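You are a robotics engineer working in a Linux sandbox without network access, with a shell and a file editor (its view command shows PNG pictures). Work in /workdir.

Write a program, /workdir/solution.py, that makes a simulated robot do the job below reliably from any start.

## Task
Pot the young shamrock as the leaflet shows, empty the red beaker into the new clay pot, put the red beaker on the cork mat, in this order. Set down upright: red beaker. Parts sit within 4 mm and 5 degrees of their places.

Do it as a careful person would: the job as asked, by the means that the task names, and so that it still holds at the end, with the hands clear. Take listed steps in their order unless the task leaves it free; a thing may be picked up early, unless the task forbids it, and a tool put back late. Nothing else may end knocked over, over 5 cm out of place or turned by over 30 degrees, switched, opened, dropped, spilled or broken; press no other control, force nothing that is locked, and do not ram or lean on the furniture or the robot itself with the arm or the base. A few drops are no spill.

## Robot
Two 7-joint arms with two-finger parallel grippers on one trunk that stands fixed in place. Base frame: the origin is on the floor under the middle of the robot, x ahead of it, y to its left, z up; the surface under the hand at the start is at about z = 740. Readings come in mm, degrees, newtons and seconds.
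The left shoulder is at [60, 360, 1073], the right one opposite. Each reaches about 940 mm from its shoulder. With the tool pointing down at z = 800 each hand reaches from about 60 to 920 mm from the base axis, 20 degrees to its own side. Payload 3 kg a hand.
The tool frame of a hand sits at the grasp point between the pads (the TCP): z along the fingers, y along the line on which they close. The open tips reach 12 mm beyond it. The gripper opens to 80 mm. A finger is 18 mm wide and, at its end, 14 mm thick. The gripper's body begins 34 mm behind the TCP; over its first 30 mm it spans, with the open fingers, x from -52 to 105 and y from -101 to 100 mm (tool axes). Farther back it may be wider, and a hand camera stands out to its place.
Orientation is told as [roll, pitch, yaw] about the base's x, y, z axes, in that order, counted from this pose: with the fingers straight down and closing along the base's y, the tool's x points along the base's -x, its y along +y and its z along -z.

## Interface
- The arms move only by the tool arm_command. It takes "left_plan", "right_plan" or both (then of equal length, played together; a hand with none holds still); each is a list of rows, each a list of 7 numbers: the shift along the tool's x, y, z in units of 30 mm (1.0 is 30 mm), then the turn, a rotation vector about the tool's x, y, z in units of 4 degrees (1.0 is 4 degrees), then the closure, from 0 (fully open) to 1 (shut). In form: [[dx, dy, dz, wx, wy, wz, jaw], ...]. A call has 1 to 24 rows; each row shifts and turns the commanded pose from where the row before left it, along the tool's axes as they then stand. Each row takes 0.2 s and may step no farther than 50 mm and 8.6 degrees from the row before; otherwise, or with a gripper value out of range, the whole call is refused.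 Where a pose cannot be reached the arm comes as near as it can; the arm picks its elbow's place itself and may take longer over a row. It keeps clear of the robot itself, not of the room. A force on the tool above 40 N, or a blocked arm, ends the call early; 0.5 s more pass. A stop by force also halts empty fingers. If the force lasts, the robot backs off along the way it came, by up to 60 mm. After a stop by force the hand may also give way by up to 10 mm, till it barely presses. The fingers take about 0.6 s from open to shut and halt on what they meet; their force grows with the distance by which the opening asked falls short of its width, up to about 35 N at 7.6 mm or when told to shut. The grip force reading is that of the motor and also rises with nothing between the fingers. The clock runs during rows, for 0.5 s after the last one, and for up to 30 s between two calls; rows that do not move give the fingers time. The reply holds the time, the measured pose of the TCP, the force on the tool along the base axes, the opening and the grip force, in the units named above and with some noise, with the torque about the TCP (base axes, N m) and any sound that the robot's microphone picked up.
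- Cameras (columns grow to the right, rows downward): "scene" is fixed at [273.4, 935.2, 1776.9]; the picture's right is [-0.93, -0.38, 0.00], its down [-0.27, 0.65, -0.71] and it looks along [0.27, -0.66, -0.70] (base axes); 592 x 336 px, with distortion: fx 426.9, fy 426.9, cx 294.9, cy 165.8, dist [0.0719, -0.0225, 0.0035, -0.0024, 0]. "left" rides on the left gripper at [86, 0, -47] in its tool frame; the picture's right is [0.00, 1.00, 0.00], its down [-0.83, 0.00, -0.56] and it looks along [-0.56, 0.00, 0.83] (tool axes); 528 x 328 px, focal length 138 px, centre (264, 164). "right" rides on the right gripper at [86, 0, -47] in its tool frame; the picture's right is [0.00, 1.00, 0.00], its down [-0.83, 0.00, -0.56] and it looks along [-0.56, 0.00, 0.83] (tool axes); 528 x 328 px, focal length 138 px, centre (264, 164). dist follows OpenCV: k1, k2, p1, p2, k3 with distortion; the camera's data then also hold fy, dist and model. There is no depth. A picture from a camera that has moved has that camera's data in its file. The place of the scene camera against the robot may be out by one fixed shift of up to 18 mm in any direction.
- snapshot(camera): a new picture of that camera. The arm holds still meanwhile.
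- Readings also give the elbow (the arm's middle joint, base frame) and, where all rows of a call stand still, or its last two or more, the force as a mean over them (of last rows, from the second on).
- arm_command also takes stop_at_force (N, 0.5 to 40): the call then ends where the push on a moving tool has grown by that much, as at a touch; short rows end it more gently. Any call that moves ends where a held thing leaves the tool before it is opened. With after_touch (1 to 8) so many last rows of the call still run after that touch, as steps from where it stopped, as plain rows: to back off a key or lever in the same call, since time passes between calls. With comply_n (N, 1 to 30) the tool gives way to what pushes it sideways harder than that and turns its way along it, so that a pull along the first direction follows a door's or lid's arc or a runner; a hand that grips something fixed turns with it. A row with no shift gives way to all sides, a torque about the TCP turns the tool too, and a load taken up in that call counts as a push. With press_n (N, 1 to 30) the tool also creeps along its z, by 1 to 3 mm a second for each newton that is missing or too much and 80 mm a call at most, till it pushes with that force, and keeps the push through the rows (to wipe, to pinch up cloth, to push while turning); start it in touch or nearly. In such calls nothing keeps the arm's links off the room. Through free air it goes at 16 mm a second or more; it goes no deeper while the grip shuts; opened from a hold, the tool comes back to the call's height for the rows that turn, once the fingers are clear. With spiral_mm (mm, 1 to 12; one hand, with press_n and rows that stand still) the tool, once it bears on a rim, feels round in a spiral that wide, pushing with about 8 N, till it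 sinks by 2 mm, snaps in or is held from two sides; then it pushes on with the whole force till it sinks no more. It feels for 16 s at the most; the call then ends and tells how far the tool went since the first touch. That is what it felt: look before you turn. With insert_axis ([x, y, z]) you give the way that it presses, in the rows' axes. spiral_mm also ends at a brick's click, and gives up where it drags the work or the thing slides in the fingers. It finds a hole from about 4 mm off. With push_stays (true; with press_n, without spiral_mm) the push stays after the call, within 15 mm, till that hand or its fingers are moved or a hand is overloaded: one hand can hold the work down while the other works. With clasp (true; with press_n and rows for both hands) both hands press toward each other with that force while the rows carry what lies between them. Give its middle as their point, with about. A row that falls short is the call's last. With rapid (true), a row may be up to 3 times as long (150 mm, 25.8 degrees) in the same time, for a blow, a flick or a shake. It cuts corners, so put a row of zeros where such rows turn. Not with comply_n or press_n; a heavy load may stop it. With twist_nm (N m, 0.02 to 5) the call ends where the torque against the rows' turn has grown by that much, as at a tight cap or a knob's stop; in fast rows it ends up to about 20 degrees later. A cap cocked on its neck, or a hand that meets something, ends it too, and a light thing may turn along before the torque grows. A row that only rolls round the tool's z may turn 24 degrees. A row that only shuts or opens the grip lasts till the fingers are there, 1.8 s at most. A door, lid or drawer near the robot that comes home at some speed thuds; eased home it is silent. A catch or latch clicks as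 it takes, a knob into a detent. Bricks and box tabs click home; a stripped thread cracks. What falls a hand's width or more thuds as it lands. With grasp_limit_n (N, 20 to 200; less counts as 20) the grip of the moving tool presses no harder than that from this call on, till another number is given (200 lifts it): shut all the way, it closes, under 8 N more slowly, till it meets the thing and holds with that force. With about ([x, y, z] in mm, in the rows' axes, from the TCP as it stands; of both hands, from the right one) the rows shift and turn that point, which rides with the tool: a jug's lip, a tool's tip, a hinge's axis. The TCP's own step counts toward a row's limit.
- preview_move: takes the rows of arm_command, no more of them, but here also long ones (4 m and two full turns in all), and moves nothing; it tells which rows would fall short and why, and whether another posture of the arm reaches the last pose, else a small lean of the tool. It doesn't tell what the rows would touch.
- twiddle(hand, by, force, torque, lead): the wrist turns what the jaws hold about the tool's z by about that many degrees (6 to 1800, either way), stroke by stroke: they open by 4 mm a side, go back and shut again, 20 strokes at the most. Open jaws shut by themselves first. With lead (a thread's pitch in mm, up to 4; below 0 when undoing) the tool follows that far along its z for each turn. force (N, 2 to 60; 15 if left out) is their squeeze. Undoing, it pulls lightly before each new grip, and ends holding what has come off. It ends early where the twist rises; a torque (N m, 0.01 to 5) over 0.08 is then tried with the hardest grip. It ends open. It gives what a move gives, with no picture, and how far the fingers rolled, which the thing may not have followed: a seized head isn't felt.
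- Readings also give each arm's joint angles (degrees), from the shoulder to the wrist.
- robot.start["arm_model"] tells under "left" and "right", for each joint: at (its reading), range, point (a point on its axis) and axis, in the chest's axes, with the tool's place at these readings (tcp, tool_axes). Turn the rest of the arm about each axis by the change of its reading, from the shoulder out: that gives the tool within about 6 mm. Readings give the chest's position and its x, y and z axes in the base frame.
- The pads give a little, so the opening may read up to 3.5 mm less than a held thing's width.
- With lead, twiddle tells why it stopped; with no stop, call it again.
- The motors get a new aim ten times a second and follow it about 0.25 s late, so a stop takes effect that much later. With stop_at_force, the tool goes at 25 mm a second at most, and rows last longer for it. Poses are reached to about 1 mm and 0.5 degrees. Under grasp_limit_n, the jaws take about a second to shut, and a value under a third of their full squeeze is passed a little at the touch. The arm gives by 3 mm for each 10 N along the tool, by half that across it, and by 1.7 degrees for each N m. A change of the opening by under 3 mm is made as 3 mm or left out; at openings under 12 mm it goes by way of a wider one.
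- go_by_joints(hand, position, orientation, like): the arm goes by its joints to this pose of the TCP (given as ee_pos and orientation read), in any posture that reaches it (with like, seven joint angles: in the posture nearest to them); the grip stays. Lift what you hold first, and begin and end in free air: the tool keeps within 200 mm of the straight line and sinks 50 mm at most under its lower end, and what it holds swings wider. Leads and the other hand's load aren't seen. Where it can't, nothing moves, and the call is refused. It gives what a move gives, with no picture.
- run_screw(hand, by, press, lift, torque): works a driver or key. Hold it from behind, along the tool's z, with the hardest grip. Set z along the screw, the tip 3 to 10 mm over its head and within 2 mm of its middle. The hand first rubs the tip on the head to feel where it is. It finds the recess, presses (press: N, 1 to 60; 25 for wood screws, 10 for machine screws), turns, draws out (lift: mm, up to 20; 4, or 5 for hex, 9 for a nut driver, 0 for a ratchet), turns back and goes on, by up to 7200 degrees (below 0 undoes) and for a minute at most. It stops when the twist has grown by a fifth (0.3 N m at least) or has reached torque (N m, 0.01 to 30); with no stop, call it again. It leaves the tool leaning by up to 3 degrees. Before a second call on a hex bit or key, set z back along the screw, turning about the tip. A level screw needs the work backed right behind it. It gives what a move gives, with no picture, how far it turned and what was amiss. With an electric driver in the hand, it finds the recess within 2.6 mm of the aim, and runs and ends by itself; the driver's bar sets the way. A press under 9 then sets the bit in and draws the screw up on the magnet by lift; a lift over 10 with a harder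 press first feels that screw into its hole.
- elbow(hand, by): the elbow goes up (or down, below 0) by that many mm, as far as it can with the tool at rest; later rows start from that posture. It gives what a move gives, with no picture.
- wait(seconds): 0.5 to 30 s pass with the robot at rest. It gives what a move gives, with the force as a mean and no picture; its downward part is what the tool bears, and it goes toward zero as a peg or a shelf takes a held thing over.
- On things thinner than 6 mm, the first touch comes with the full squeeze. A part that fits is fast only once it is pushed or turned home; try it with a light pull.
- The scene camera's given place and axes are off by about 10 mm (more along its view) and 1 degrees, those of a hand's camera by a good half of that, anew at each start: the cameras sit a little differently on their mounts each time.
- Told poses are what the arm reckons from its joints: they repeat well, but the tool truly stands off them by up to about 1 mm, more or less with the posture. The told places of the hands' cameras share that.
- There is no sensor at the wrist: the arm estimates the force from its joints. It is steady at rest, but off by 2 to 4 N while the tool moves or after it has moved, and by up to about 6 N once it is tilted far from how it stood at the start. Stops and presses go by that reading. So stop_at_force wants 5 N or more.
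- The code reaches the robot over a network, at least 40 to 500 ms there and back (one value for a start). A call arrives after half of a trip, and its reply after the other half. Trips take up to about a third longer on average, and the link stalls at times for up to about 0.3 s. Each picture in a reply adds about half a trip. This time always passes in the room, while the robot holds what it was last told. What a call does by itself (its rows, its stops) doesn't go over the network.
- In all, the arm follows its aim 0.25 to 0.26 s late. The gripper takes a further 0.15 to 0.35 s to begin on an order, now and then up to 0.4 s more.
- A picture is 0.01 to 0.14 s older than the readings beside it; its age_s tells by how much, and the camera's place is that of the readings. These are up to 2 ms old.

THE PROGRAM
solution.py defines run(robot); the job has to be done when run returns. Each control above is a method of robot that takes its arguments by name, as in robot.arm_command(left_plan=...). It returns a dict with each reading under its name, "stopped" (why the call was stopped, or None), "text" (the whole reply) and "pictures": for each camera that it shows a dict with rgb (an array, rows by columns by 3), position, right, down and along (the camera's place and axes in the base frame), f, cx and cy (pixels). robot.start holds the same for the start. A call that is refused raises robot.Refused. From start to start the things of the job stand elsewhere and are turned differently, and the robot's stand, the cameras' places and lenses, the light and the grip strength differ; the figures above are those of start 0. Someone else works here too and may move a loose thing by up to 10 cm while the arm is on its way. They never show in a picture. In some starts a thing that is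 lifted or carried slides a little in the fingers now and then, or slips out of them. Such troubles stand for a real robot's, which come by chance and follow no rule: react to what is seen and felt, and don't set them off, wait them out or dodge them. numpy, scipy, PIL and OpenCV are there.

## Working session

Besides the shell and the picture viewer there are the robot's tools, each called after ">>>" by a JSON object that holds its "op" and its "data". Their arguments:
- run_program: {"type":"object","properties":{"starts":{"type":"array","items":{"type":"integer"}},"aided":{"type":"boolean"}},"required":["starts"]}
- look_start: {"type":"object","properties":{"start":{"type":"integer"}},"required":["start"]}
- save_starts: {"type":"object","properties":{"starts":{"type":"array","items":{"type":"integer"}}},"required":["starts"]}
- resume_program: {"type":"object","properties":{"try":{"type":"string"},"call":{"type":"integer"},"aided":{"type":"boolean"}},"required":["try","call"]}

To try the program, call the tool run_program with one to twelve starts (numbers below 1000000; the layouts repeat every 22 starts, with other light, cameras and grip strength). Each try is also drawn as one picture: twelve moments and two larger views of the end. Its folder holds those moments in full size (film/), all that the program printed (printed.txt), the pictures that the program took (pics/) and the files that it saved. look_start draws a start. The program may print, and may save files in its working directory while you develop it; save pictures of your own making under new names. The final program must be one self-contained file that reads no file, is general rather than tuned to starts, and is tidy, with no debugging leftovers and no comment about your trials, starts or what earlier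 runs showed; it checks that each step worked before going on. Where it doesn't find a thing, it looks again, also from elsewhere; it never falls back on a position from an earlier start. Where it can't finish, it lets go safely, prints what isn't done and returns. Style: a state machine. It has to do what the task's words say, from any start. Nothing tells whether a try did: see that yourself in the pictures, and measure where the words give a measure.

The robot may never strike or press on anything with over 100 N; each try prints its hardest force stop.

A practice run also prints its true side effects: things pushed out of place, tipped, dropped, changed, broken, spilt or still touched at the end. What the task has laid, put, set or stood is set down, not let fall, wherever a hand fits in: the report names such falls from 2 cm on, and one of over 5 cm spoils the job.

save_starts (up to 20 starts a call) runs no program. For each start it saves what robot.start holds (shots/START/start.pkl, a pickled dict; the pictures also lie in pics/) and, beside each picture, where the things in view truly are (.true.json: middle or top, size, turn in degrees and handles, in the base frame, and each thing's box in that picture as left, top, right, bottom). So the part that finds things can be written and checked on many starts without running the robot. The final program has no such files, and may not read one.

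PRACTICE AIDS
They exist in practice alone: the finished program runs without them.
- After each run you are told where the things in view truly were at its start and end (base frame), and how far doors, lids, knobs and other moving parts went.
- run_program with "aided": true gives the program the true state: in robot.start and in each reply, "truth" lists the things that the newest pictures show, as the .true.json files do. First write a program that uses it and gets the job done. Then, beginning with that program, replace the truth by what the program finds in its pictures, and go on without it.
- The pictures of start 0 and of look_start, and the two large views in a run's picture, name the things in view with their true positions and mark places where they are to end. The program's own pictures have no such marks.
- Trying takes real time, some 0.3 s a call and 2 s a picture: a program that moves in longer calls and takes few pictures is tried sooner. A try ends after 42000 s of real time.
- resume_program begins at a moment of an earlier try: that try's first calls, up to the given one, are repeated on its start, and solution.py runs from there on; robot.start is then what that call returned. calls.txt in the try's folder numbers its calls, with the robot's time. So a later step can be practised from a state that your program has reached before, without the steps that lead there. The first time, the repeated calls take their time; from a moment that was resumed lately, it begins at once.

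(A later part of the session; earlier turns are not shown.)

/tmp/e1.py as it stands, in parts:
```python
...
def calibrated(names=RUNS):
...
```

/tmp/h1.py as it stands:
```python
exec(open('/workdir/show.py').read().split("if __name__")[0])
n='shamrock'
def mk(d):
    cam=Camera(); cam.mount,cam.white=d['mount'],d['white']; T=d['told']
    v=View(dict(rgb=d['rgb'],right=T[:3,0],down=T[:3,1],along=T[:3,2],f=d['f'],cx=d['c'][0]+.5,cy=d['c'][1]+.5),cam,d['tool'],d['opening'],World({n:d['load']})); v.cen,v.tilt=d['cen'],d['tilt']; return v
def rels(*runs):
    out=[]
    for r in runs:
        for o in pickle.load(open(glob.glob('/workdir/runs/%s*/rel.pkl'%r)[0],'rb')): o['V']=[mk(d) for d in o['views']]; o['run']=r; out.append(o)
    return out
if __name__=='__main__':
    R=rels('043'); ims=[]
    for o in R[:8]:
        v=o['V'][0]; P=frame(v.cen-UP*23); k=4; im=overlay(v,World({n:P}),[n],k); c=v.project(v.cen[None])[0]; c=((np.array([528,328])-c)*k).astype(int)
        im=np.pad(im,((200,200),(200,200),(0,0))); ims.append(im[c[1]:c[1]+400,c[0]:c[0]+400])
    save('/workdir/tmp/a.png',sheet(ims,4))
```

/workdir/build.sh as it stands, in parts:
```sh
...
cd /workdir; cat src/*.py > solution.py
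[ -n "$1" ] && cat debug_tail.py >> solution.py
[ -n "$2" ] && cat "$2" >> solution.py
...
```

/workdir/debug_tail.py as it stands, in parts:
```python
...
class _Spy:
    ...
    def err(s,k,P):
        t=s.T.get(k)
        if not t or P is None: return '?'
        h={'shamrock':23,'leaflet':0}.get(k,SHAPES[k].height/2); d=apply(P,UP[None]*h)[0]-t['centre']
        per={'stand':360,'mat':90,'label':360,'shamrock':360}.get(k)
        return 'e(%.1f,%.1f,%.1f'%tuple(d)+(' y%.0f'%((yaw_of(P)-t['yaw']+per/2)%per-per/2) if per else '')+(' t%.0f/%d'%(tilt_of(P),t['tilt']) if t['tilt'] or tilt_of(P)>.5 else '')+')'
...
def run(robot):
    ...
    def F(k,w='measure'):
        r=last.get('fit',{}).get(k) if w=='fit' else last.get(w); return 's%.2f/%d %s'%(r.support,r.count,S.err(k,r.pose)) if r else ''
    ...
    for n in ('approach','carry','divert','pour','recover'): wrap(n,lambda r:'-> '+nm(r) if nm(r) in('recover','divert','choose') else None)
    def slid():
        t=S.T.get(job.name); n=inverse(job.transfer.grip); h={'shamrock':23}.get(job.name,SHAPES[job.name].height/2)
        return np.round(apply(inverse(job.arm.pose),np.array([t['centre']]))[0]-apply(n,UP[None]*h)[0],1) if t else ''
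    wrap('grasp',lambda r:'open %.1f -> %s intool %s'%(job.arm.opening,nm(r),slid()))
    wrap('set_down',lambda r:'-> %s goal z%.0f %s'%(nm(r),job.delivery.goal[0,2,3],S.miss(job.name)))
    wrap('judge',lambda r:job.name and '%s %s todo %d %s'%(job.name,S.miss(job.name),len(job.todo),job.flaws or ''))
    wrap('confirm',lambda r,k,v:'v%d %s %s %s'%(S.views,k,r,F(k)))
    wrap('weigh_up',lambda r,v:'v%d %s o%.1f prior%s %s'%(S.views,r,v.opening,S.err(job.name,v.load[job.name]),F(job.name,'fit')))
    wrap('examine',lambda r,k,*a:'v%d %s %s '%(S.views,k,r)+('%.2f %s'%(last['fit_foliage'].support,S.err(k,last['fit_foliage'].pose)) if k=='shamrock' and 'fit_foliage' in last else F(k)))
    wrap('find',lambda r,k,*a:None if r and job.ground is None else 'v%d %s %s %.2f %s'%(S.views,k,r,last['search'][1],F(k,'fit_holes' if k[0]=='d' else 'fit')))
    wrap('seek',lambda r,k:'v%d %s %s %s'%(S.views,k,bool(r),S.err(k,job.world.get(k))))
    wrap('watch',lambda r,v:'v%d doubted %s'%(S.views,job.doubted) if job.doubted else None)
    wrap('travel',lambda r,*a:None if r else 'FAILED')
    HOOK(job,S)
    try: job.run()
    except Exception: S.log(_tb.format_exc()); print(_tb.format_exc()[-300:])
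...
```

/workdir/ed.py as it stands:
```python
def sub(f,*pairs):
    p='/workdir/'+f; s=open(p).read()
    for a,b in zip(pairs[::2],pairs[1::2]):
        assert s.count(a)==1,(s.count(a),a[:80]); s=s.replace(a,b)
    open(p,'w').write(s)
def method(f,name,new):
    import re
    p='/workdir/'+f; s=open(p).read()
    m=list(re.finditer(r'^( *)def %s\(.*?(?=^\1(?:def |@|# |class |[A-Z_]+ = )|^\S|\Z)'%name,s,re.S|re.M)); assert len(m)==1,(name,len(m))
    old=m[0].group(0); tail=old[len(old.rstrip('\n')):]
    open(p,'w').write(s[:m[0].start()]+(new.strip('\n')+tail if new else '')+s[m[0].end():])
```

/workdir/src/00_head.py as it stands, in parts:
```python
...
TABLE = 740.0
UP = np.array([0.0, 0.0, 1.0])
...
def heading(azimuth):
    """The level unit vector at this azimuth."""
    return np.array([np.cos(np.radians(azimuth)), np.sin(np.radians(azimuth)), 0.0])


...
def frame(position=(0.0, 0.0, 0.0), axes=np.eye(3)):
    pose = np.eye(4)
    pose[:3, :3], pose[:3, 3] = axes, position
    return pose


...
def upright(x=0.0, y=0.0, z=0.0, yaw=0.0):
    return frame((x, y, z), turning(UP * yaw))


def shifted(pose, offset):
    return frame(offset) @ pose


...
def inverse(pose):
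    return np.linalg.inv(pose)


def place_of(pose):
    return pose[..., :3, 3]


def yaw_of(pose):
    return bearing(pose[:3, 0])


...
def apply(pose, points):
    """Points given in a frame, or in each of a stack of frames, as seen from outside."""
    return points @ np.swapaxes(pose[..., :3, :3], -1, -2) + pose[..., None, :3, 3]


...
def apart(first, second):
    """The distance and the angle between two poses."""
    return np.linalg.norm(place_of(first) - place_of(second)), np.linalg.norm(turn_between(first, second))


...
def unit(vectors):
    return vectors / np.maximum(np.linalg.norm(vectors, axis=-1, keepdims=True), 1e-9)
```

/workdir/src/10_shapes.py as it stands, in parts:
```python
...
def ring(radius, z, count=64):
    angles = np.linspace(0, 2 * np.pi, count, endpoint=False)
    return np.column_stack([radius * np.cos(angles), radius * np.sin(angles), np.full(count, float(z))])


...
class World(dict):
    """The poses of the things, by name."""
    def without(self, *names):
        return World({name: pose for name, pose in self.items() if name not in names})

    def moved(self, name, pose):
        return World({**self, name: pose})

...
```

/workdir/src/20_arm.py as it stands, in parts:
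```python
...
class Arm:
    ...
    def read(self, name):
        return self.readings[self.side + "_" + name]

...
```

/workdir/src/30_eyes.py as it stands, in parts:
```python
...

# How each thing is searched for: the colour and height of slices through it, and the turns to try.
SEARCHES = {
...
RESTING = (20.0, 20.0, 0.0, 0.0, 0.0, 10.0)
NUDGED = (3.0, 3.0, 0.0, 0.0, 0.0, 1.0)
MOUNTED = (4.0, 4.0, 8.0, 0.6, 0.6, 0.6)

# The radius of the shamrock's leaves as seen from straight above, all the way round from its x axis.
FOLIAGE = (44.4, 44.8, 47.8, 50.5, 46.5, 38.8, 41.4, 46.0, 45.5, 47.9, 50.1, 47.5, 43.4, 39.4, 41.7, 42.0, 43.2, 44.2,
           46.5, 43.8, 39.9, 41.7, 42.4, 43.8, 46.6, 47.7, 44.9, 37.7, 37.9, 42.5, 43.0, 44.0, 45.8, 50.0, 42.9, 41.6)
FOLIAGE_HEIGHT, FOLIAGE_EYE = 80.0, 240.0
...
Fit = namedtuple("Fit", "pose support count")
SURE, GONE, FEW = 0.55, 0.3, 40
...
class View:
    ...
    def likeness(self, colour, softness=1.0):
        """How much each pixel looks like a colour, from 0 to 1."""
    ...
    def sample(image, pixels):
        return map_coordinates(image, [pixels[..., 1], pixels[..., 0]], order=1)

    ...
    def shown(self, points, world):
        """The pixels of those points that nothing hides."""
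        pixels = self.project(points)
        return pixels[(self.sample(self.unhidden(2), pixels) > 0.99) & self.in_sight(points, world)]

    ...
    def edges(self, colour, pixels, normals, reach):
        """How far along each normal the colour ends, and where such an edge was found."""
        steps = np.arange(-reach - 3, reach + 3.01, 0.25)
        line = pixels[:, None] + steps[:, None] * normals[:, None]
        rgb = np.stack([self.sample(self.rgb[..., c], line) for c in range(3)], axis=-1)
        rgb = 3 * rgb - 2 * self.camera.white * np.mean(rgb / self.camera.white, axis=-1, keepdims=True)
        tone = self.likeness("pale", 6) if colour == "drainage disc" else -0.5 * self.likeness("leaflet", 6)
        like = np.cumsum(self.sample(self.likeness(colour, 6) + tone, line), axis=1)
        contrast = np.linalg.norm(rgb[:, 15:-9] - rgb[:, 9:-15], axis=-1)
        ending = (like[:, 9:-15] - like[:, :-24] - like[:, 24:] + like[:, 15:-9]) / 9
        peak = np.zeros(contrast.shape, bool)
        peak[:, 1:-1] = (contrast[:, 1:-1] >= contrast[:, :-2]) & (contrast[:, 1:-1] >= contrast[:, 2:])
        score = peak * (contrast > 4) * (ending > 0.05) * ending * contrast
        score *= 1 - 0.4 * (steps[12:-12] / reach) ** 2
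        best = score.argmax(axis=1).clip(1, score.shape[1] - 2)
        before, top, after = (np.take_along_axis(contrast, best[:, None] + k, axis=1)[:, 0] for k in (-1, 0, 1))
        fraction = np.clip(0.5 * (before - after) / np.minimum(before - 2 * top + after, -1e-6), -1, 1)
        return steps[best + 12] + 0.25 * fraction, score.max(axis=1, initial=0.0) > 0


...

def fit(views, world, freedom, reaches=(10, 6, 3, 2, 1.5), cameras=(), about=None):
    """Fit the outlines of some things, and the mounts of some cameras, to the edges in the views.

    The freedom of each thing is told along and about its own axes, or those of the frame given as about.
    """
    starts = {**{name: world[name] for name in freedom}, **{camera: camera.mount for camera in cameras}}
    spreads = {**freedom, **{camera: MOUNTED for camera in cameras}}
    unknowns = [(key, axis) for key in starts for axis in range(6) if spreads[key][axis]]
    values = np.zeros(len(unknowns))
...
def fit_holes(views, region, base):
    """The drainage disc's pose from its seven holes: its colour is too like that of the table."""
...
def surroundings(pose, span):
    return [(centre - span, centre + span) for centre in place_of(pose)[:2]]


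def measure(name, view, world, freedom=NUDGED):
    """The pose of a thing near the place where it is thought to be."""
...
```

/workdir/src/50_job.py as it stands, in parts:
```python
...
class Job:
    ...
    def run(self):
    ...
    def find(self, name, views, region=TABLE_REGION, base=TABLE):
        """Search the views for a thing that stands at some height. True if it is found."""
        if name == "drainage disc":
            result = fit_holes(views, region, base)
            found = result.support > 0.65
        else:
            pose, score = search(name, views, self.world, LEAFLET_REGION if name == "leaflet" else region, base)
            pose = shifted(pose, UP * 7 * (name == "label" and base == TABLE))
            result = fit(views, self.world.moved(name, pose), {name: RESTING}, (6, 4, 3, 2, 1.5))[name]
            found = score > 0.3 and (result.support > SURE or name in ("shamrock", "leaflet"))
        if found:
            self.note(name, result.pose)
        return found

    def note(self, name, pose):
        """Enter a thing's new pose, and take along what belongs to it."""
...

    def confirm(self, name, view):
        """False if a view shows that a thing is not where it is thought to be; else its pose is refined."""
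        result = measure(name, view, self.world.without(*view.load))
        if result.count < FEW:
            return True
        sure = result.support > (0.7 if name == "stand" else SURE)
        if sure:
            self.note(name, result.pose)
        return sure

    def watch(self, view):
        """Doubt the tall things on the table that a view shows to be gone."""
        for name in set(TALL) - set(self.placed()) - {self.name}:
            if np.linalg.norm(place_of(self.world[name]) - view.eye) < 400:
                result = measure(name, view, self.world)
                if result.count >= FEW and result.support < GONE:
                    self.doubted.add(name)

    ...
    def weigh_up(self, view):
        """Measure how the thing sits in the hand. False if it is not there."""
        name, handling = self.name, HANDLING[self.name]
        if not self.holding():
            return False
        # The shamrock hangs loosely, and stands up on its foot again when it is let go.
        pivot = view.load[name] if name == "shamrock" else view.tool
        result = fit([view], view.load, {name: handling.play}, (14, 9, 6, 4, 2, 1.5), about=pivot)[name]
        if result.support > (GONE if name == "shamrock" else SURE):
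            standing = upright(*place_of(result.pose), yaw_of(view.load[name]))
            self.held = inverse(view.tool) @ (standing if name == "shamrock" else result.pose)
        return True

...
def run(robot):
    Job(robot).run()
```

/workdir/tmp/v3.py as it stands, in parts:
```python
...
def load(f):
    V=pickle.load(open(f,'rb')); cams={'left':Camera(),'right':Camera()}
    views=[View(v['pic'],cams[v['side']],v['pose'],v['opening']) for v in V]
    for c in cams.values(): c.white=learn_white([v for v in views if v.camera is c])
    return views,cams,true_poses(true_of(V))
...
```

View /workdir/tmp/a.png

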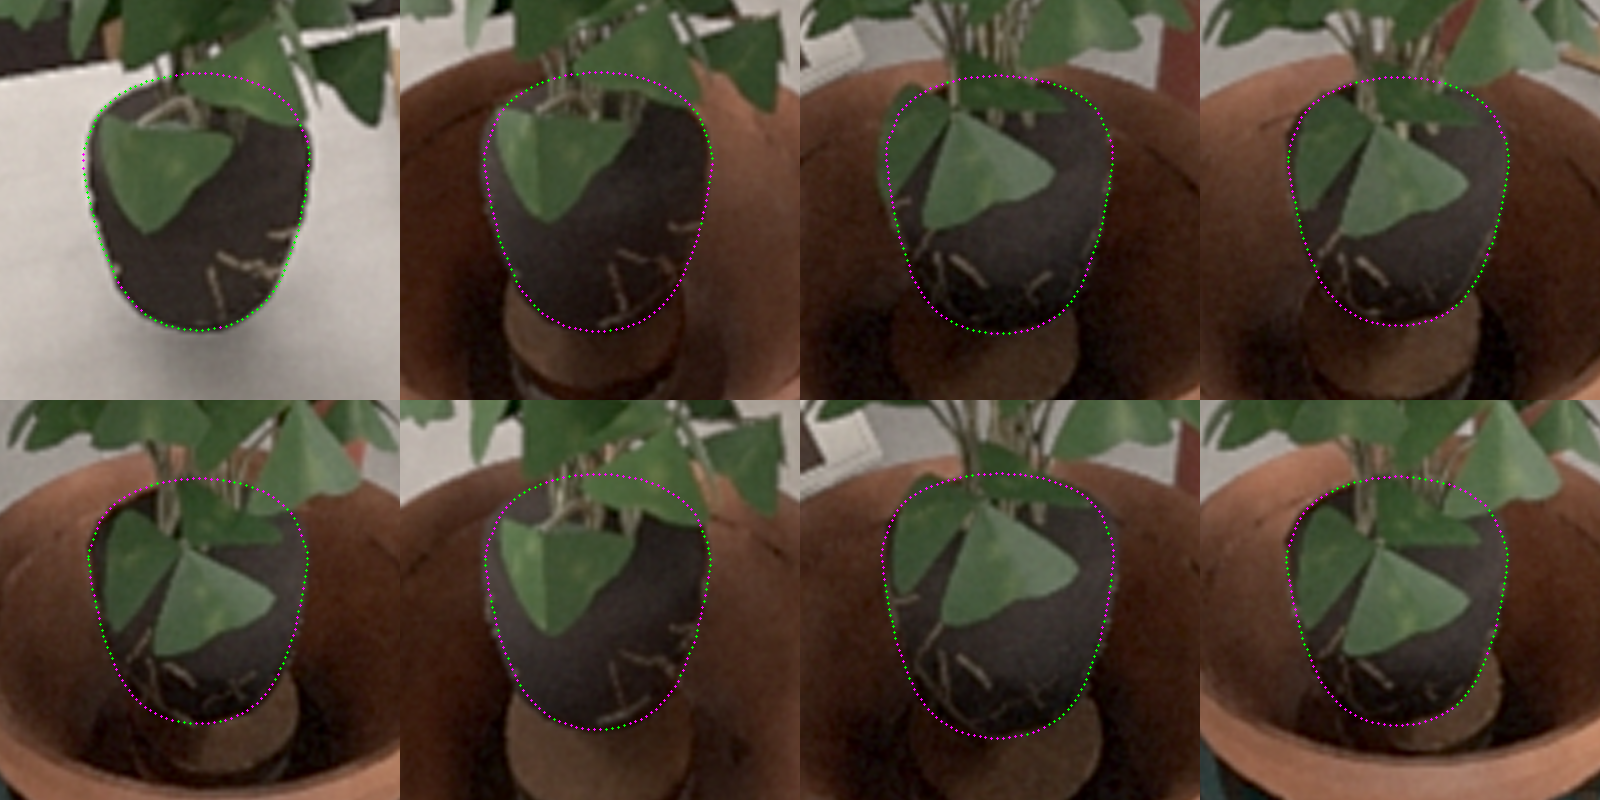

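```bash
cd /workdir && python3 - <<'EOF'
from ed import *
sub('src/30_eyes.py','''        tone = self.likeness("pale", 6) if colour == "drainage disc" else -0.5 * self.likeness("leaflet", 6)
        like = np.cumsum(self.sample(self.likeness(colour, 6) + tone, line), axis=1)
''','''        inner = sum(share * self.likeness(tone, 6) for tone, share in TONES.get(colour, {colour: 1, "leaflet": -0.5}).items())
        like = np.cumsum(self.sample(inner, line), axis=1)
''','''# How each thing is searched for''','''# What tells the inside of an outline from the outside, where that is not just the thing's colour against white.
TONES = {"drainage disc": {"drainage disc": 1, "pale": 1}, "shamrock": {"shamrock": 1, "leaves": 1, "leaflet": -0.5}}

# How each thing is searched for''')
EOF
cat > /tmp/h2.py <<'EOF'
exec(open('/tmp/h1.py').read().split("if __name__=='__main__':\n    R=")[0])
def ev(R,play,pz,sz,reaches=(8,5,3,2,1.5),thr=.4,verbose=False):
    E=[];S=[];K=[]
    for o in R:
        v0=o['V'][0]; held=inverse(v0.tool)@v0.load[n]; s=[]
        for v in o['V'][:2]:
            P=v.tool@held; r=fit([v],World({n:P}),{n:play},reaches,about=P@frame(UP*pz))[n]; s.append(r.support)
            if r.support>thr: held=inverse(v.tool)@upright(*(apply(r.pose,UP[None]*sz)[0]-UP*sz),yaw_of(P))
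        P=o['tool']; ax=np.column_stack([unit(P[:3,0]*(1,1,0)),P[:3,1]])
        E.append((o['after']-place_of(P@held))@ax); S.append(min(s)); K.append(o['k']//2)
        if verbose: print(o['run'],o['k'],np.round(s,2),E[-1].round(1),'nominal',((o['after']-place_of(P@inverse(v0.tool)@v0.load[n]))@ax).round(1))
    E=np.array(E); K=np.array(K)
    print(play,pz,sz,'rms %.2f max %.1f'%(np.sqrt((E**2).sum(1).mean()),np.hypot(*E.T).max()),*['k%d %s±%s'%(k,E[K==k].mean(0).round(1),E[K==k].std(0).round(1)) for k in (0,1)],'sup %.2f %.2f'%(min(S),np.mean(S)))
if __name__=='__main__':
    R=rels('043')
    ev(R,(3,3,.5,4,4,0),0,0,verbose=True)
    for pz,sz in ((0,23),(23,23),(23,0),(46,23)): ev(R,(3,3,.5,4,4,0),pz,sz)
    ev(R,(2,2,.5,2,2,0),0,0); ev(R,(2,2,.5,0,0,0),0,0)
EOF
python3 /tmp/h2.py
```

```text
043 2 [0.83 0.73] [ 1.  -1.8] nominal [1.8 3.2]
043 2 [0.47 0.54] [ 1.3 -2.2] nominal [1.3 0.4]
043 1 [0.49 0.46] [0.8 1.5] nominal [-0.7 -1.7]
043 0 [0.53 0.66] [-0.   0.5] nominal [ 1.4 -0.7]
043 0 [0.49 0.62] [2.  1.2] nominal [ 0.6 -1. ]
043 2 [0.57 0.48] [0.4 0.1] nominal [1.4 1. ]
043 1 [0.71 0.59] [-0.2  0.7] nominal [1.6 0.5]
043 0 [0.5  0.67] [0.2 0.3] nominal [0.9 0. ]
043 0 [0.58 0.7 ] [-0.5 -1.9] nominal [ 1.2 -2.8]
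043 2 [0.59 0.47] [ 0.  -0.1] nominal [1.4 0.3]
043 1 [0.63 0.57] [3.8 0.9] nominal [ 0.4 -2.2]
043 0 [0.5  0.52] [3.9 1.8] nominal [ 1.7 -1.8]
043 0 [0.58 0.53] [ 0.3 -1.4] nominal [ 2.  -1.8]
043 2 [0.63 0.67] [-1.1 -0.2] nominal [1.4 0.7]
043 2 [0.74 0.75] [-1.  -0.9] nominal [-1.1  1.3]
043 4 [0.54 0.53] [ 3.5 -1.9] nominal [-1.   1.6]
(3, 3, 0.5, 4, 4, 0) 0 0 rms 2.21 max 4.3 k0 [1.1 0.4]±[1.6 1.2] k1 [ 0.1 -0.8]±[0.9 0.9] sup 0.46 0.55
(3, 3, 0.5, 4, 4, 0) 0 23 rms 2.16 max 4.3 k0 [ 1.5 -0. ]±[1.6 1.2] k1 [-0.  -0.5]±[0.7 0.6] sup 0.47 0.55
(3, 3, 0.5, 4, 4, 0) 23 23 rms 2.24 max 5.4 k0 [ 1.4 -0. ]±[1.8 1.1] k1 [ 0.1 -0.5]±[0.7 0.6] sup 0.46 0.54
(3, 3, 0.5, 4, 4, 0) 23 0 rms 2.70 max 7.1 k0 [1.3 0.7]±[2.2 1.5] k1 [ 0.2 -1. ]±[0.9 0.9] sup 0.46 0.54
(3, 3, 0.5, 4, 4, 0) 46 23 rms 2.36 max 5.9 k0 [1.7 0.1]±[1.9 1.1] k1 [ 0.1 -0.6]±[0.7 0.6] sup 0.43 0.54
(2, 2, 0.5, 2, 2, 0) 0 0 rms 1.66 max 3.3 k0 [ 0.8 -0.1]±[1.1 1. ] k1 [-0.  -0.6]±[0.8 0.6] sup 0.44 0.54
(2, 2, 0.5, 0, 0, 0) 0 0 rms 1.74 max 3.6 k0 [ 0.8 -0.2]±[1.2 1.1] k1 [-0.1 -0.5]±[0.8 0.5] sup 0.42 0.54
```

```bash
cd /workdir && cat > /tmp/h3.py <<'EOF'
exec(open('/tmp/h2.py').read().split("if __name__=='__main__':\n    R=")[0])
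R=rels('043')
for thr in (.4,.55,.65):
    ev(R,(2,2,.5,2,2,0),0,0,(14,9,6,4,2,1.5),thr); ev(R,(2,2,.5,2,2,0),0,0,(6,4,2,1.5),thr)
EOF
python3 /tmp/h3.py; cat > /tmp/h4.py <<'EOF'
exec(open('/tmp/e1.py').read().split("if __name__=='__main__':\n    V=")[0])
n='shamrock'; rng=np.random.default_rng(0)
for v in calibrated():
    if n in v.W and v.i>11 and not v.load and 20<np.linalg.norm((v.eye-place_of(v.W[n]))[:2]) and np.linalg.norm(place_of(v.tool-v.W[n])[:2])<60:
        P=v.W[n]; r=fit([v],v.W.moved(n,shifted(P,rng.normal(0,1.5,3)*(1,1,0))),{n:NUDGED},(6,4,2,1.5))[n]
        bad=[]
        for d in (12,20,40):
            b=[]
            for az in range(0,360,60):
                W=v.W.moved(n,shifted(P,d*heading(az))); b.append((fit([v],W,{n:NUDGED},(6,4,2,1.5))[n].support,measure(n,v,W).support))
            bad.append(np.max(b,0).round(2))
        print(v.run[2:3]+v.run[9:],v.i,'z%d'%P[2,3],'tcp%d'%(v.tool[2,3]-P[2,3]),'%.2f/%d'%(r.support,r.count),place_of(r.pose-P)[:2].round(1),'heart %.2f'%measure(n,v,v.W).support,*bad); v.maps={}
EOF
python3 /tmp/h4.py | awk 'NR<=46'
```

```text
(2, 2, 0.5, 2, 2, 0) 0 0 rms 2.24 max 3.9 k0 [2.1 0.2]±[1.4 0.7] k1 [ 0.  -0.7]±[0.8 0.5] sup 0.31 0.50
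(2, 2, 0.5, 2, 2, 0) 0 0 rms 1.59 max 3.1 k0 [ 0.7 -0.1]±[1. 1.] k1 [-0.  -0.6]±[0.8 0.6] sup 0.44 0.54
(2, 2, 0.5, 2, 2, 0) 0 0 rms 1.66 max 2.7 k0 [ 1.  -0.5]±[0.9 1.1] k1 [ 0.5 -0.3]±[1.1 0.8] sup 0.29 0.50
(2, 2, 0.5, 2, 2, 0) 0 0 rms 1.51 max 2.2 k0 [ 0.4 -0.7]±[0.7 1.1] k1 [ 0.4 -0.3]±[1.1 0.8] sup 0.41 0.53
(2, 2, 0.5, 2, 2, 0) 0 0 rms 1.80 max 3.1 k0 [ 0.8 -1.1]±[0.7 1.3] k1 [ 0.6 -0.1]±[1.1 0.8] sup 0.29 0.50
(2, 2, 0.5, 2, 2, 0) 0 0 rms 1.70 max 2.7 k0 [ 0.6 -1. ]±[0.8 1.2] k1 [ 0.6 -0.1]±[1.1 0.8] sup 0.41 0.53
64 37 z740 tcp144 0.68/103 [-0.5  0.3] heart 0.75 [0.49 0.8 ] [0.45 0.76] [0.3  0.82]
64 38 z740 tcp103 0.87/129 [-0.5  0.7] heart 0.76 [0.6  0.85] [0.54 0.77] [0.27 0.74]
64 43 z784 tcp145 0.59/101 [ 0.1 -0.2] heart 0.76 [0.57 0.85] [0.32 0.86] [0.25 0.91]
64 44 z784 tcp104 0.69/127 [-0.5  0.5] heart 0.70 [0.68 0.85] [0.29 0.69] [0.24 0.74]
64 48 z784 tcp145 0.52/100 [ 1.9 -0.4] heart 0.76 [0.44 0.8 ] [0.32 0.83] [0.32 0.92]
64 49 z784 tcp103 0.61/119 [ 0.6 -1. ] heart 0.75 [0.65 0.81] [0.27 0.7 ] [0.28 0.74]
83 38 z740 tcp150 0.76/104 [0.6 0. ] heart 0.77 [0.57 0.83] [0.41 0.87] [0.35 0.73]
83 39 z740 tcp129 0.75/117 [0.7 0. ] heart 0.71 [0.54 0.79] [0.43 0.81] [0.27 0.84]
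83 40 z740 tcp108 0.68/132 [0.8 0. ] heart 0.66 [0.48 0.75] [0.49 0.79] [0.26 0.77]
83 44 z740 tcp150 0.71/104 [ 0.1 -0.2] heart 0.80 [0.56 0.83] [0.39 0.88] [0.32 0.73]
83 45 z740 tcp129 0.78/116 [0.1 0.2] heart 0.74 [0.78 0.79] [0.46 0.85] [0.31 0.86]
83 46 z740 tcp108 0.74/133 [0.5 0. ] heart 0.65 [0.57 0.76] [0.5  0.79] [0.34 0.71]
84 38 z740 tcp151 0.68/101 [-0.2  0.5] heart 0.70 [0.52 0.78] [0.39 0.78] [0.29 0.78]
84 39 z740 tcp144 0.73/103 [-0.3  0.4] heart 0.75 [0.52 0.82] [0.41 0.75] [0.35 0.84]
84 40 z740 tcp123 0.79/116 [-0.4  1.2] heart 0.74 [0.54 0.77] [0.48 0.78] [0.27 0.79]
84 41 z740 tcp102 0.82/130 [-0.4  0.8] heart 0.76 [0.56 0.82] [0.43 0.79] [0.24 0.73]
87 41 z740 tcp150 0.77/105 [-0.8  0.2] heart 0.83 [0.75 0.85] [0.54 0.88] [0.27 0.67]
87 42 z740 tcp128 0.80/117 [-1. -0.] heart 0.77 [0.79 0.79] [0.4  0.86] [0.27 0.87]
87 43 z740 tcp109 0.74/134 [-1.1  0.5] heart 0.69 [0.66 0.79] [0.47 0.84] [0.22 0.81]
13 41 z739 tcp149 0.73/105 [ 1.3 -0.5] heart 0.78 [0.57 0.84] [0.34 0.87] [0.32 0.74]
13 42 z739 tcp131 0.77/115 [0.3 0.1] heart 0.72 [0.55 0.83] [0.41 0.82] [0.3  0.84]
13 43 z739 tcp109 0.65/131 [0.1 0.4] heart 0.66 [0.48 0.79] [0.44 0.79] [0.2  0.75]
14 37 z740 tcp155 0.70/100 [0.2 0.2] heart 0.71 [0.58 0.82] [0.32 0.81] [0.36 0.78]
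14 38 z740 tcp144 0.74/102 [-0.   0.5] heart 0.74 [0.66 0.81] [0.44 0.73] [0.33 0.84]
14 39 z740 tcp125 0.78/113 [0.3 0.5] heart 0.75 [0.74 0.77] [0.43 0.74] [0.35 0.8 ]
14 40 z740 tcp103 0.86/129 [0.  0.5] heart 0.77 [0.49 0.8 ] [0.43 0.77] [0.24 0.73]
14 44 z784 tcp152 0.53/97 [ 3.  -0.1] heart 0.79 [0.33 0.84] [0.33 0.88] [0.31 0.93]
14 45 z784 tcp145 0.56/101 [ 0.5 -0.2] heart 0.77 [0.49 0.85] [0.32 0.87] [0.21 0.93]
14 46 z784 tcp124 0.57/111 [ 0.7 -0.2] heart 0.76 [0.52 0.83] [0.31 0.75] [0.23 0.8 ]
14 47 z784 tcp103 0.70/105 [-0.5  0.4] heart 0.69 [0.68 0.81] [0.28 0.68] [0.22 0.72]
14 51 z784 tcp153 0.46/97 [1.5 0.4] heart 0.76 [0.43 0.84] [0.37 0.82] [0.39 0.94]
14 52 z784 tcp144 0.56/102 [-1.   0.1] heart 0.77 [0.58 0.81] [0.3  0.85] [0.29 0.9 ]
14 53 z784 tcp125 0.57/112 [ 0.2 -0.4] heart 0.76 [0.52 0.8 ] [0.29 0.73] [0.2  0.71]
14 54 z784 tcp103 0.61/127 [-0.5 -0. ] heart 0.75 [0.64 0.83] [0.31 0.7 ] [0.32 0.71]
14 58 z784 tcp154 0.57/97 [ 2.1 -0.4] heart 0.76 [0.47 0.83] [0.41 0.85] [0.3  0.93]
14 59 z784 tcp144 0.51/101 [ 0.4 -0.4] heart 0.76 [0.56 0.84] [0.32 0.81] [0.25 0.88]
14 60 z784 tcp124 0.60/112 [ 0.8 -0.8] heart 0.73 [0.58 0.79] [0.34 0.72] [0.18 0.73]
14 61 z784 tcp104 0.55/126 [ 1.  -0.9] heart 0.76 [0.64 0.79] [0.32 0.68] [0.27 0.73]
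14 65 z784 tcp154 0.57/97 [ 2.5 -1.3] heart 0.78 [0.41 0.84] [0.37 0.88] [0.27 0.9 ]
14 66 z784 tcp144 0.63/100 [ 1.  -1.1] heart 0.77 [0.52 0.85] [0.32 0.83] [0.21 0.92]
14 67 z784 tcp125 0.62/113 [-0.2 -0.7] heart 0.75 [0.58 0.83] [0.31 0.77] [0.21 0.8 ]
14 68 z784 tcp103 0.78/110 [-0.9 -0.1] heart 0.70 [0.68 0.77] [0.27 0.67] [0.37 0.73]
```

```bash
cd /workdir && python3 - <<'EOF'
from ed import *
J='src/50_job.py'; E='src/30_eyes.py'
sub('src/40_planner.py','(3, 3, 0.5, 4, 4, 0)','(2, 2, 0.5, 2, 2, 0)')
sub(E,'''MOUNTED = (4.0, 4.0, 8.0, 0.6, 0.6, 0.6)
''','''MOUNTED = (4.0, 4.0, 8.0, 0.6, 0.6, 0.6)

# How many pixels from an outline its edges are looked for, round by round.
NEAR, FAR = (6, 4, 2, 1.5), (14, 9, 6, 4, 2, 1.5)
''','''def fit(views, world, freedom, reaches=(10, 6, 3, 2, 1.5), cameras=(), about=None):''','''def fit(views, world, freedom, reaches=NEAR, cameras=(), about=None):''',
'''        inner = sum(share * self.likeness(tone, 6) for tone, share in TONES.get(colour, {colour: 1, "leaflet": -0.5}).items())
''','''        tones = TONES.get(colour, {colour: 1, "leaflet": -0.5})
        inner = sum(share * self.likeness(tone, 6) for tone, share in tones.items())
''')
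method(E,'measure','''
def fit_leaves(view, world):
    """How much green there is where the shamrock's leaves are thought to be."""
    pose = world["shamrock"]
    heart = view.shown(apply(pose, np.vstack([ring(30, 75, 30), ring(20, 100, 30)])), world.without("shamrock"))
    return Fit(pose, view.sample(view.likeness("leaves"), heart).sum() / max(len(heart), 1), len(heart))


def measure(name, view, world, freedom=NUDGED, about=None):
    """The pose of a thing near the place where it is thought to be."""
    if name == "drainage disc" and name not in view.load:
        return fit_holes([view], surroundings(world[name], 30), world[name][2, 3])
    fits = [fit([view], world, {name: freedom}, reaches, about=about)[name]
            for reaches in ([NEAR] if freedom is NUDGED else [NEAR, FAR])]
    return max(fits, key=lambda each: each.support)
''')
method(J,'confirm','''
    def confirm(self, name, view):
        """False if a view shows that a thing is not where it is thought to be; else its pose is refined."""
        result = measure(name, view, self.world.without(*view.load))
        if result.count < FEW or name == "shamrock" and result.pose[2, 3] > TABLE + 20:
            return True
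        if apart(result.pose, self.world[name])[0] > 7:
            return False
        if result.support > (0.7 if name == "stand" else SURE):
            self.note(name, result.pose)
            return True
        # An outline that stays faint after the thing has been found again and again is just hard to see.
        return result.support > GONE and self.tries[self.todo[0]] > 2
''')
sub(J,'''                result = measure(name, view, self.world)
                if result.count >= FEW and result.support < GONE:''','''                result = fit_leaves(view, self.world) if name == "shamrock" else measure(name, view, self.world)
                if result.count >= FEW and result.support < GONE:''',
'''        result = fit([view], view.load, {name: handling.play}, (14, 9, 6, 4, 2, 1.5), about=pivot)[name]
        if result.support > (GONE if name == "shamrock" else SURE):
''','''        result = measure(name, view, view.load, handling.play, pivot)
        if result.support > SURE:
''','''{name: RESTING}, (6, 4, 3, 2, 1.5))[name]''','''{name: RESTING})[name]''')
sub('debug_tail.py',"S.err(job.name,v.load[job.name]),F(job.name,'fit'))","S.err(job.name,v.load[job.name]),F(job.name))")
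EOF
./build.sh debug
```

```text
1576 solution.py
```

>>> {"op": "run_program", "data": {"starts": [0,1,2,5,6,7], "aided": true}}

```text
start 0: the program ran to its end; ended at 421 s after 244 calls; force stops 0; side effects: none; picture: runs/044_start0/film.png
truly, at the start (base frame, mm): wooden pot stand middle [799.0, -62.0, 750.0], turned -110.0 degrees; yellow name label middle [611.0, -185.0, 769.0], turned -66.0 degrees; glazed saucer middle [638.0, 170.0, 753.0], turned -9.0 degrees; new clay pot middle [815.0, 155.0, 783.0], turned -90.0 degrees; drainage disc middle [842.0, 308.0, 746.0], turned -101.0 degrees; coir disc middle [613.0, 445.0, 747.0], turned 102.0 degrees; young shamrock middle [736.0, -259.0, 763.0], turned -36.0 degrees; red beaker middle [878.0, -312.0, 810.0], turned -62.0 degrees; cork mat top [658.0, -388.0, 745.0], turned 8.0 degrees; fourth young leaf tuft middle [711.0, -267.0, 836.0], turned to 0.0 degrees (shut -45.0, open 60.0); third young leaf tuft middle [720.0, -239.0, 838.0], turned to 0.0 degrees (shut -45.0, open 60.0); fifth young leaf tuft middle [735.0, -287.0, 834.0], turned to 0.0 degrees (shut -45.0, open 60.0); second young leaf tuft middle [752.0, -237.0, 834.0], turned to 0.0 degrees (shut -45.0, open 60.0); first young leaf tuft middle [764.0, -270.0, 830.0], turned to 0.0 degrees (shut -45.0, open 60.0); little label block middle [611.0, -185.0, 750.0], turned -66.0 degrees; cork mat middle [658.0, -388.0, 743.0], turned 8.0 degrees
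truly, at the end (base frame, mm): wooden pot stand middle [799.0, -62.0, 750.0], turned -110.0 degrees; yellow name label middle [717.0, -31.0, 769.0], turned -110.0 degrees; glazed saucer middle [814.0, -69.0, 759.0], turned -27.0 degrees; new clay pot middle [814.0, -70.0, 795.0], turned -106.0 degrees; young shamrock middle [812.0, -65.0, 807.0], turned -5.0 degrees; red beaker middle [658.0, -389.0, 816.0], turned -6.0 degrees; cork mat top [658.0, -388.0, 745.0], turned 8.0 degrees
truly, parts that move: fourth young leaf tuft turns from -45 (shut) to 60 (open) degrees: 0 at the start, -11.9 to 0 on the way, -0.7 at the end; third young leaf tuft turns from -45 (shut) to 60 (open) degrees: 0 at the start, -0.4 to 0 on the way, -0.2 at the end; fifth young leaf tuft turns from -45 (shut) to 60 (open) degrees: 0 at the start, -0.1 to 0.8 on the way, 0.7 at the end; second young leaf tuft turns from -45 (shut) to 60 (open) degrees: 0 at the start, -21.6 to 0 on the way, -0.6 at the end; first young leaf tuft turns from -45 (shut) to 60 (open) degrees: 0 at the start, 0 to 0 on the way, -0 at the end
drainage disc: 4 mm off its place
coir disc: 9 mm off its place

start 1: the program ran to its end; ended at 512 s after 269 calls; force stops 0; side effects: none; picture: runs/044_start1/film.png
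truly, at the start (base frame, mm): wooden pot stand middle [815.0, -55.0, 750.0], turned -97.0 degrees; yellow name label middle [632.0, -222.0, 769.0], turned -104.0 degrees; glazed saucer middle [592.0, 110.0, 753.0], turned 177.0 degrees; new clay pot middle [826.0, 201.0, 783.0], turned -81.0 degrees; drainage disc middle [592.0, 293.0, 746.0], turned -47.0 degrees; coir disc middle [780.0, 340.0, 747.0], turned 86.0 degrees; young shamrock middle [804.0, -223.0, 763.0], turned 8.0 degrees; red beaker middle [842.0, -348.0, 810.0], turned -130.0 degrees; cork mat top [652.0, -360.0, 745.0], turned 30.0 degrees; third young leaf tuft middle [779.0, -219.0, 838.0], turned to 0.0 degrees (shut -45.0, open 60.0); little label block middle [632.0, -222.0, 750.0], turned -104.0 degrees; fourth young leaf tuft middle [792.0, -246.0, 836.0], turned to 0.0 degrees (shut -45.0, open 60.0); cork mat middle [652.0, -360.0, 743.0], turned 30.0 degrees; second young leaf tuft middle [800.0, -195.0, 834.0], turned to 0.0 degrees (shut -45.0, open 60.0); fifth young leaf tuft middle [823.0, -243.0, 834.0], turned to 0.0 degrees (shut -45.0, open 60.0); first young leaf tuft middle [831.0, -211.0, 830.0], turned to 0.0 degrees (shut -45.0, open 60.0)
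truly, at the end (base frame, mm): wooden pot stand middle [816.0, -55.0, 750.0], turned -97.0 degrees; yellow name label middle [730.0, -45.0, 769.0], turned -97.0 degrees; glazed saucer middle [833.0, -59.0, 759.0], turned -175.0 degrees; new clay pot middle [832.0, -58.0, 795.0], turned -102.0 degrees; coir disc middle [829.0, -58.0, 777.0], turned -41.0 degrees; young shamrock middle [830.0, -57.0, 807.0], turned 8.0 degrees; red beaker middle [653.0, -360.0, 816.0], turned -71.0 degrees; cork mat top [652.0, -360.0, 745.0], turned 30.0 degrees
truly, parts that move: third young leaf tuft turns from -45 (shut) to 60 (open) degrees: 0 at the start, -0.1 to 0.5 on the way, 0.2 at the end; fourth young leaf tuft turns from -45 (shut) to 60 (open) degrees: 0 at the start, -12.2 to 0 on the way, -0.6 at the end; second young leaf tuft turns from -45 (shut) to 60 (open) degrees: 0 at the start, -21.3 to 0 on the way, -0.6 at the end; fifth young leaf tuft turns from -45 (shut) to 60 (open) degrees: 0 at the start, -0.7 to 0.4 on the way, -0.4 at the end; first young leaf tuft turns from -45 (shut) to 60 (open) degrees: 0 at the start, 0 to 0 on the way, -0 at the end

start 2: the program ran to its end; ended at 216 s after 113 calls; force stops 0; side effects: none; picture: runs/044_start2/film.png
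truly, at the start (base frame, mm): wooden pot stand middle [787.0, 32.0, 750.0], turned 7.0 degrees; yellow name label middle [623.0, -75.0, 769.0], turned -109.0 degrees; glazed saucer middle [629.0, 288.0, 753.0], turned 36.0 degrees; new clay pot middle [857.0, 389.0, 783.0], turned 113.0 degrees; drainage disc middle [569.0, 468.0, 746.0], turned 135.0 degrees; coir disc middle [691.0, 504.0, 747.0], turned -70.0 degrees; young shamrock middle [805.0, -151.0, 763.0], turned 12.0 degrees; red beaker middle [783.0, -391.0, 810.0], turned 35.0 degrees; cork mat top [647.0, -246.0, 745.0], turned -43.0 degrees; third young leaf tuft middle [780.0, -150.0, 838.0], turned to 0.0 degrees (shut -45.0, open 60.0); fourth young leaf tuft middle [794.0, -176.0, 836.0], turned to 0.0 degrees (shut -45.0, open 60.0); cork mat middle [647.0, -246.0, 743.0], turned -43.0 degrees; fifth young leaf tuft middle [825.0, -170.0, 834.0], turned to 0.0 degrees (shut -45.0, open 60.0); second young leaf tuft middle [799.0, -124.0, 834.0], turned to 0.0 degrees (shut -45.0, open 60.0); first young leaf tuft middle [831.0, -138.0, 830.0], turned to 0.0 degrees (shut -45.0, open 60.0); little label block middle [623.0, -75.0, 750.0], turned -109.0 degrees
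truly, at the end (base frame, mm): wooden pot stand middle [788.0, 32.0, 750.0], turned 7.0 degrees; yellow name label middle [623.0, -75.0, 769.0], turned -109.0 degrees; glazed saucer middle [788.0, 49.0, 760.0], turned -33.0 degrees; new clay pot middle [789.0, 50.0, 795.0], turned 106.0 degrees; drainage disc middle [569.0, 468.0, 746.0], turned 135.0 degrees; coir disc middle [691.0, 504.0, 747.0], turned -70.0 degrees; young shamrock middle [805.0, -151.0, 763.0], turned 12.0 degrees; red beaker middle [783.0, -391.0, 810.0], turned 35.0 degrees; cork mat top [647.0, -246.0, 745.0], turned -43.0 degrees
truly, parts that move: third young leaf tuft turns from -45 (shut) to 60 (open) degrees: 0 at the start, 0 to 0 on the way, 0 at the end; fourth young leaf tuft turns from -45 (shut) to 60 (open) degrees: 0 at the start, 0 to 0 on the way, 0 at the end; fifth young leaf tuft turns from -45 (shut) to 60 (open) degrees: 0 at the start, 0 to 0 on the way, 0 at the end; second young leaf tuft turns from -45 (shut) to 60 (open) degrees: 0 at the start, 0 to 0 on the way, 0 at the end; first young leaf tuft turns from -45 (shut) to 60 (open) degrees: 0 at the start, 0 to 0 on the way, 0 at the end
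Stopped: nowhere to put the drainage disc
drainage disc: not done
coir disc: not done
shamrock: not done
label: not done
soil: not done
beaker: not done

start 5: the program ran to its end; ended at 224 s after 109 calls; force stops 0; side effects: none; picture: runs/044_start5/film.png
truly, at the start (base frame, mm): wooden pot stand middle [825.0, -74.0, 750.0], turned -103.0 degrees; yellow name label middle [619.0, -177.0, 769.0], turned -100.0 degrees; glazed saucer middle [604.0, 239.0, 753.0], turned -179.0 degrees; new clay pot middle [765.0, 288.0, 783.0], turned 89.0 degrees; drainage disc middle [590.0, 386.0, 746.0], turned -158.0 degrees; coir disc middle [742.0, 449.0, 747.0], turned -146.0 degrees; young shamrock middle [622.0, -1.0, 763.0], turned 142.0 degrees; red beaker middle [863.0, -316.0, 810.0], turned 91.0 degrees; cork mat top [653.0, -369.0, 745.0], turned -50.0 degrees; fifth young leaf tuft middle [624.0, 27.0, 834.0], turned to 0.0 degrees (shut -45.0, open 60.0); first young leaf tuft middle [595.0, 11.0, 830.0], turned to 0.0 degrees (shut -45.0, open 60.0); fourth young leaf tuft middle [648.0, 7.0, 836.0], turned to 0.0 degrees (shut -45.0, open 60.0); second young leaf tuft middle [605.0, -23.0, 834.0], turned to 0.0 degrees (shut -45.0, open 60.0); third young leaf tuft middle [637.0, -21.0, 838.0], turned to 0.0 degrees (shut -45.0, open 60.0); little label block middle [619.0, -177.0, 750.0], turned -100.0 degrees; cork mat middle [653.0, -369.0, 743.0], turned -50.0 degrees
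truly, at the end (base frame, mm): wooden pot stand middle [825.0, -74.0, 750.0], turned -103.0 degrees; yellow name label middle [619.0, -177.0, 769.0], turned -100.0 degrees; glazed saucer middle [842.0, -79.0, 759.0], turned 154.0 degrees; new clay pot middle [843.0, -78.0, 795.0], turned -14.0 degrees; drainage disc middle [589.0, 386.0, 746.0], turned -158.0 degrees; coir disc middle [742.0, 449.0, 747.0], turned -146.0 degrees; young shamrock middle [622.0, -1.0, 763.0], turned 142.0 degrees; red beaker middle [863.0, -316.0, 810.0], turned 91.0 degrees; cork mat top [653.0, -369.0, 745.0], turned -50.0 degrees
truly, parts that move: fifth young leaf tuft turns from -45 (shut) to 60 (open) degrees: 0 at the start, 0 to 0 on the way, 0 at the end; first young leaf tuft turns from -45 (shut) to 60 (open) degrees: 0 at the start, 0 to 0 on the way, 0 at the end; fourth young leaf tuft turns from -45 (shut) to 60 (open) degrees: 0 at the start, 0 to 0 on the way, 0 at the end; second young leaf tuft turns from -45 (shut) to 60 (open) degrees: 0 at the start, 0 to 0 on the way, 0 at the end; third young leaf tuft turns from -45 (shut) to 60 (open) degrees: 0 at the start, 0 to 0 on the way, 0 at the end
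Stopped: nowhere to put the drainage disc
drainage disc: not done
coir disc: not done
shamrock: not done
label: not done
soil: not done
beaker: not done

start 6: the program ran to its end; ended at 505 s after 305 calls; force stops 0; side effects: something was spilt; picture: runs/044_start6/film.png
truly, at the start (base frame, mm): wooden pot stand middle [777.0, -128.0, 750.0], turned 170.0 degrees; yellow name label middle [591.0, -256.0, 769.0], turned -67.0 degrees; glazed saucer middle [579.0, 125.0, 753.0], turned 49.0 degrees; new clay pot middle [823.0, 127.0, 783.0], turned -66.0 degrees; drainage disc middle [587.0, -81.0, 746.0], turned -30.0 degrees; coir disc middle [802.0, 365.0, 747.0], turned -135.0 degrees; young shamrock middle [851.0, -303.0, 763.0], turned -164.0 degrees; red beaker middle [774.0, -474.0, 810.0], turned 117.0 degrees; cork mat top [608.0, -420.0, 745.0], turned -1.0 degrees; cork mat middle [608.0, -420.0, 743.0], turned -1.0 degrees; little label block middle [591.0, -256.0, 750.0], turned -67.0 degrees
truly, at the end (base frame, mm): wooden pot stand middle [776.0, -129.0, 750.0], turned -177.0 degrees; yellow name label middle [771.0, -42.0, 769.0], turned -177.0 degrees; glazed saucer middle [778.0, -146.0, 759.0], turned 26.0 degrees; new clay pot middle [778.0, -145.0, 795.0], turned -76.0 degrees; coir disc middle [777.0, -146.0, 777.0], turned 108.0 degrees; young shamrock middle [777.0, -145.0, 807.0], turned -136.0 degrees; red beaker middle [610.0, -421.0, 816.0], turned 174.0 degrees; cork mat top [608.0, -420.0, 745.0], turned -1.0 degrees; cork mat middle [608.0, -420.0, 743.0], turned -1.0 degrees
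truly, parts that move: fifth young leaf tuft turns from -45 (shut) to 60 (open) degrees: 0 at the start, -33.1 to 0 on the way, -0.5 at the end; fourth young leaf tuft turns from -45 (shut) to 60 (open) degrees: 0 at the start, 0 to 0 on the way, -0 at the end; first young leaf tuft turns from -45 (shut) to 60 (open) degrees: 0 at the start, -1.2 to 0 on the way, -0.6 at the end; third young leaf tuft turns from -45 (shut) to 60 (open) degrees: 0 at the start, 0 to 0 on the way, -0 at the end; second young leaf tuft turns from -45 (shut) to 60 (open) degrees: 0 at the start, -17.6 to 0.8 on the way, 0.8 at the end

start 7: the program ran to its end; ended at 519 s after 251 calls; force stops 0; side effects: none; picture: runs/044_start7/film.png
truly, at the start (base frame, mm): wooden pot stand middle [790.0, 17.0, 750.0], turned -84.0 degrees; yellow name label middle [616.0, -98.0, 769.0], turned -112.0 degrees; glazed saucer middle [758.0, 406.0, 753.0], turned 171.0 degrees; new clay pot middle [734.0, 223.0, 783.0], turned -177.0 degrees; drainage disc middle [604.0, 92.0, 746.0], turned 88.0 degrees; coir disc middle [615.0, 495.0, 747.0], turned -107.0 degrees; young shamrock middle [840.0, -154.0, 763.0], turned 45.0 degrees; red beaker middle [663.0, -397.0, 810.0], turned 152.0 degrees; cork mat top [588.0, -211.0, 745.0], turned 91.0 degrees; cork mat middle [588.0, -211.0, 743.0], turned 91.0 degrees; third young leaf tuft middle [818.0, -166.0, 838.0], turned to 0.0 degrees (shut -45.0, open 60.0); fourth young leaf tuft middle [844.0, -180.0, 836.0], turned to 0.0 degrees (shut -45.0, open 60.0); second young leaf tuft middle [820.0, -135.0, 834.0], turned to 0.0 degrees (shut -45.0, open 60.0); little label block middle [616.0, -98.0, 750.0], turned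 -112.0 degrees
truly, at the end (base frame, mm): wooden pot stand middle [788.0, 16.0, 750.0], turned -84.0 degrees; yellow name label middle [701.0, 6.0, 769.0], turned -83.0 degrees; glazed saucer middle [806.0, 18.0, 759.0], turned 145.0 degrees; new clay pot middle [805.0, 20.0, 795.0], turned -125.0 degrees; young shamrock middle [808.0, 18.0, 807.0], turned 53.0 degrees; red beaker middle [589.0, -211.0, 816.0], turned 173.0 degrees; cork mat top [589.0, -211.0, 745.0], turned 91.0 degrees
truly, parts that move: third young leaf tuft turns from -45 (shut) to 60 (open) degrees: 0 at the start, -0.6 to 0.1 on the way, -0.6 at the end; fourth young leaf tuft turns from -45 (shut) to 60 (open) degrees: 0 at the start, -11.7 to 0 on the way, -0.5 at the end; second young leaf tuft turns from -45 (shut) to 60 (open) degrees: 0 at the start, -21.5 to 0 on the way, -0.6 at the end; first young leaf tuft turns from -45 (shut) to 60 (open) degrees: 0 at the start, 0 to 0 on the way, 0 at the end; fifth young leaf tuft turns from -45 (shut) to 60 (open) degrees: 0 at the start, 0 to 0 on the way, 0 at the end
```

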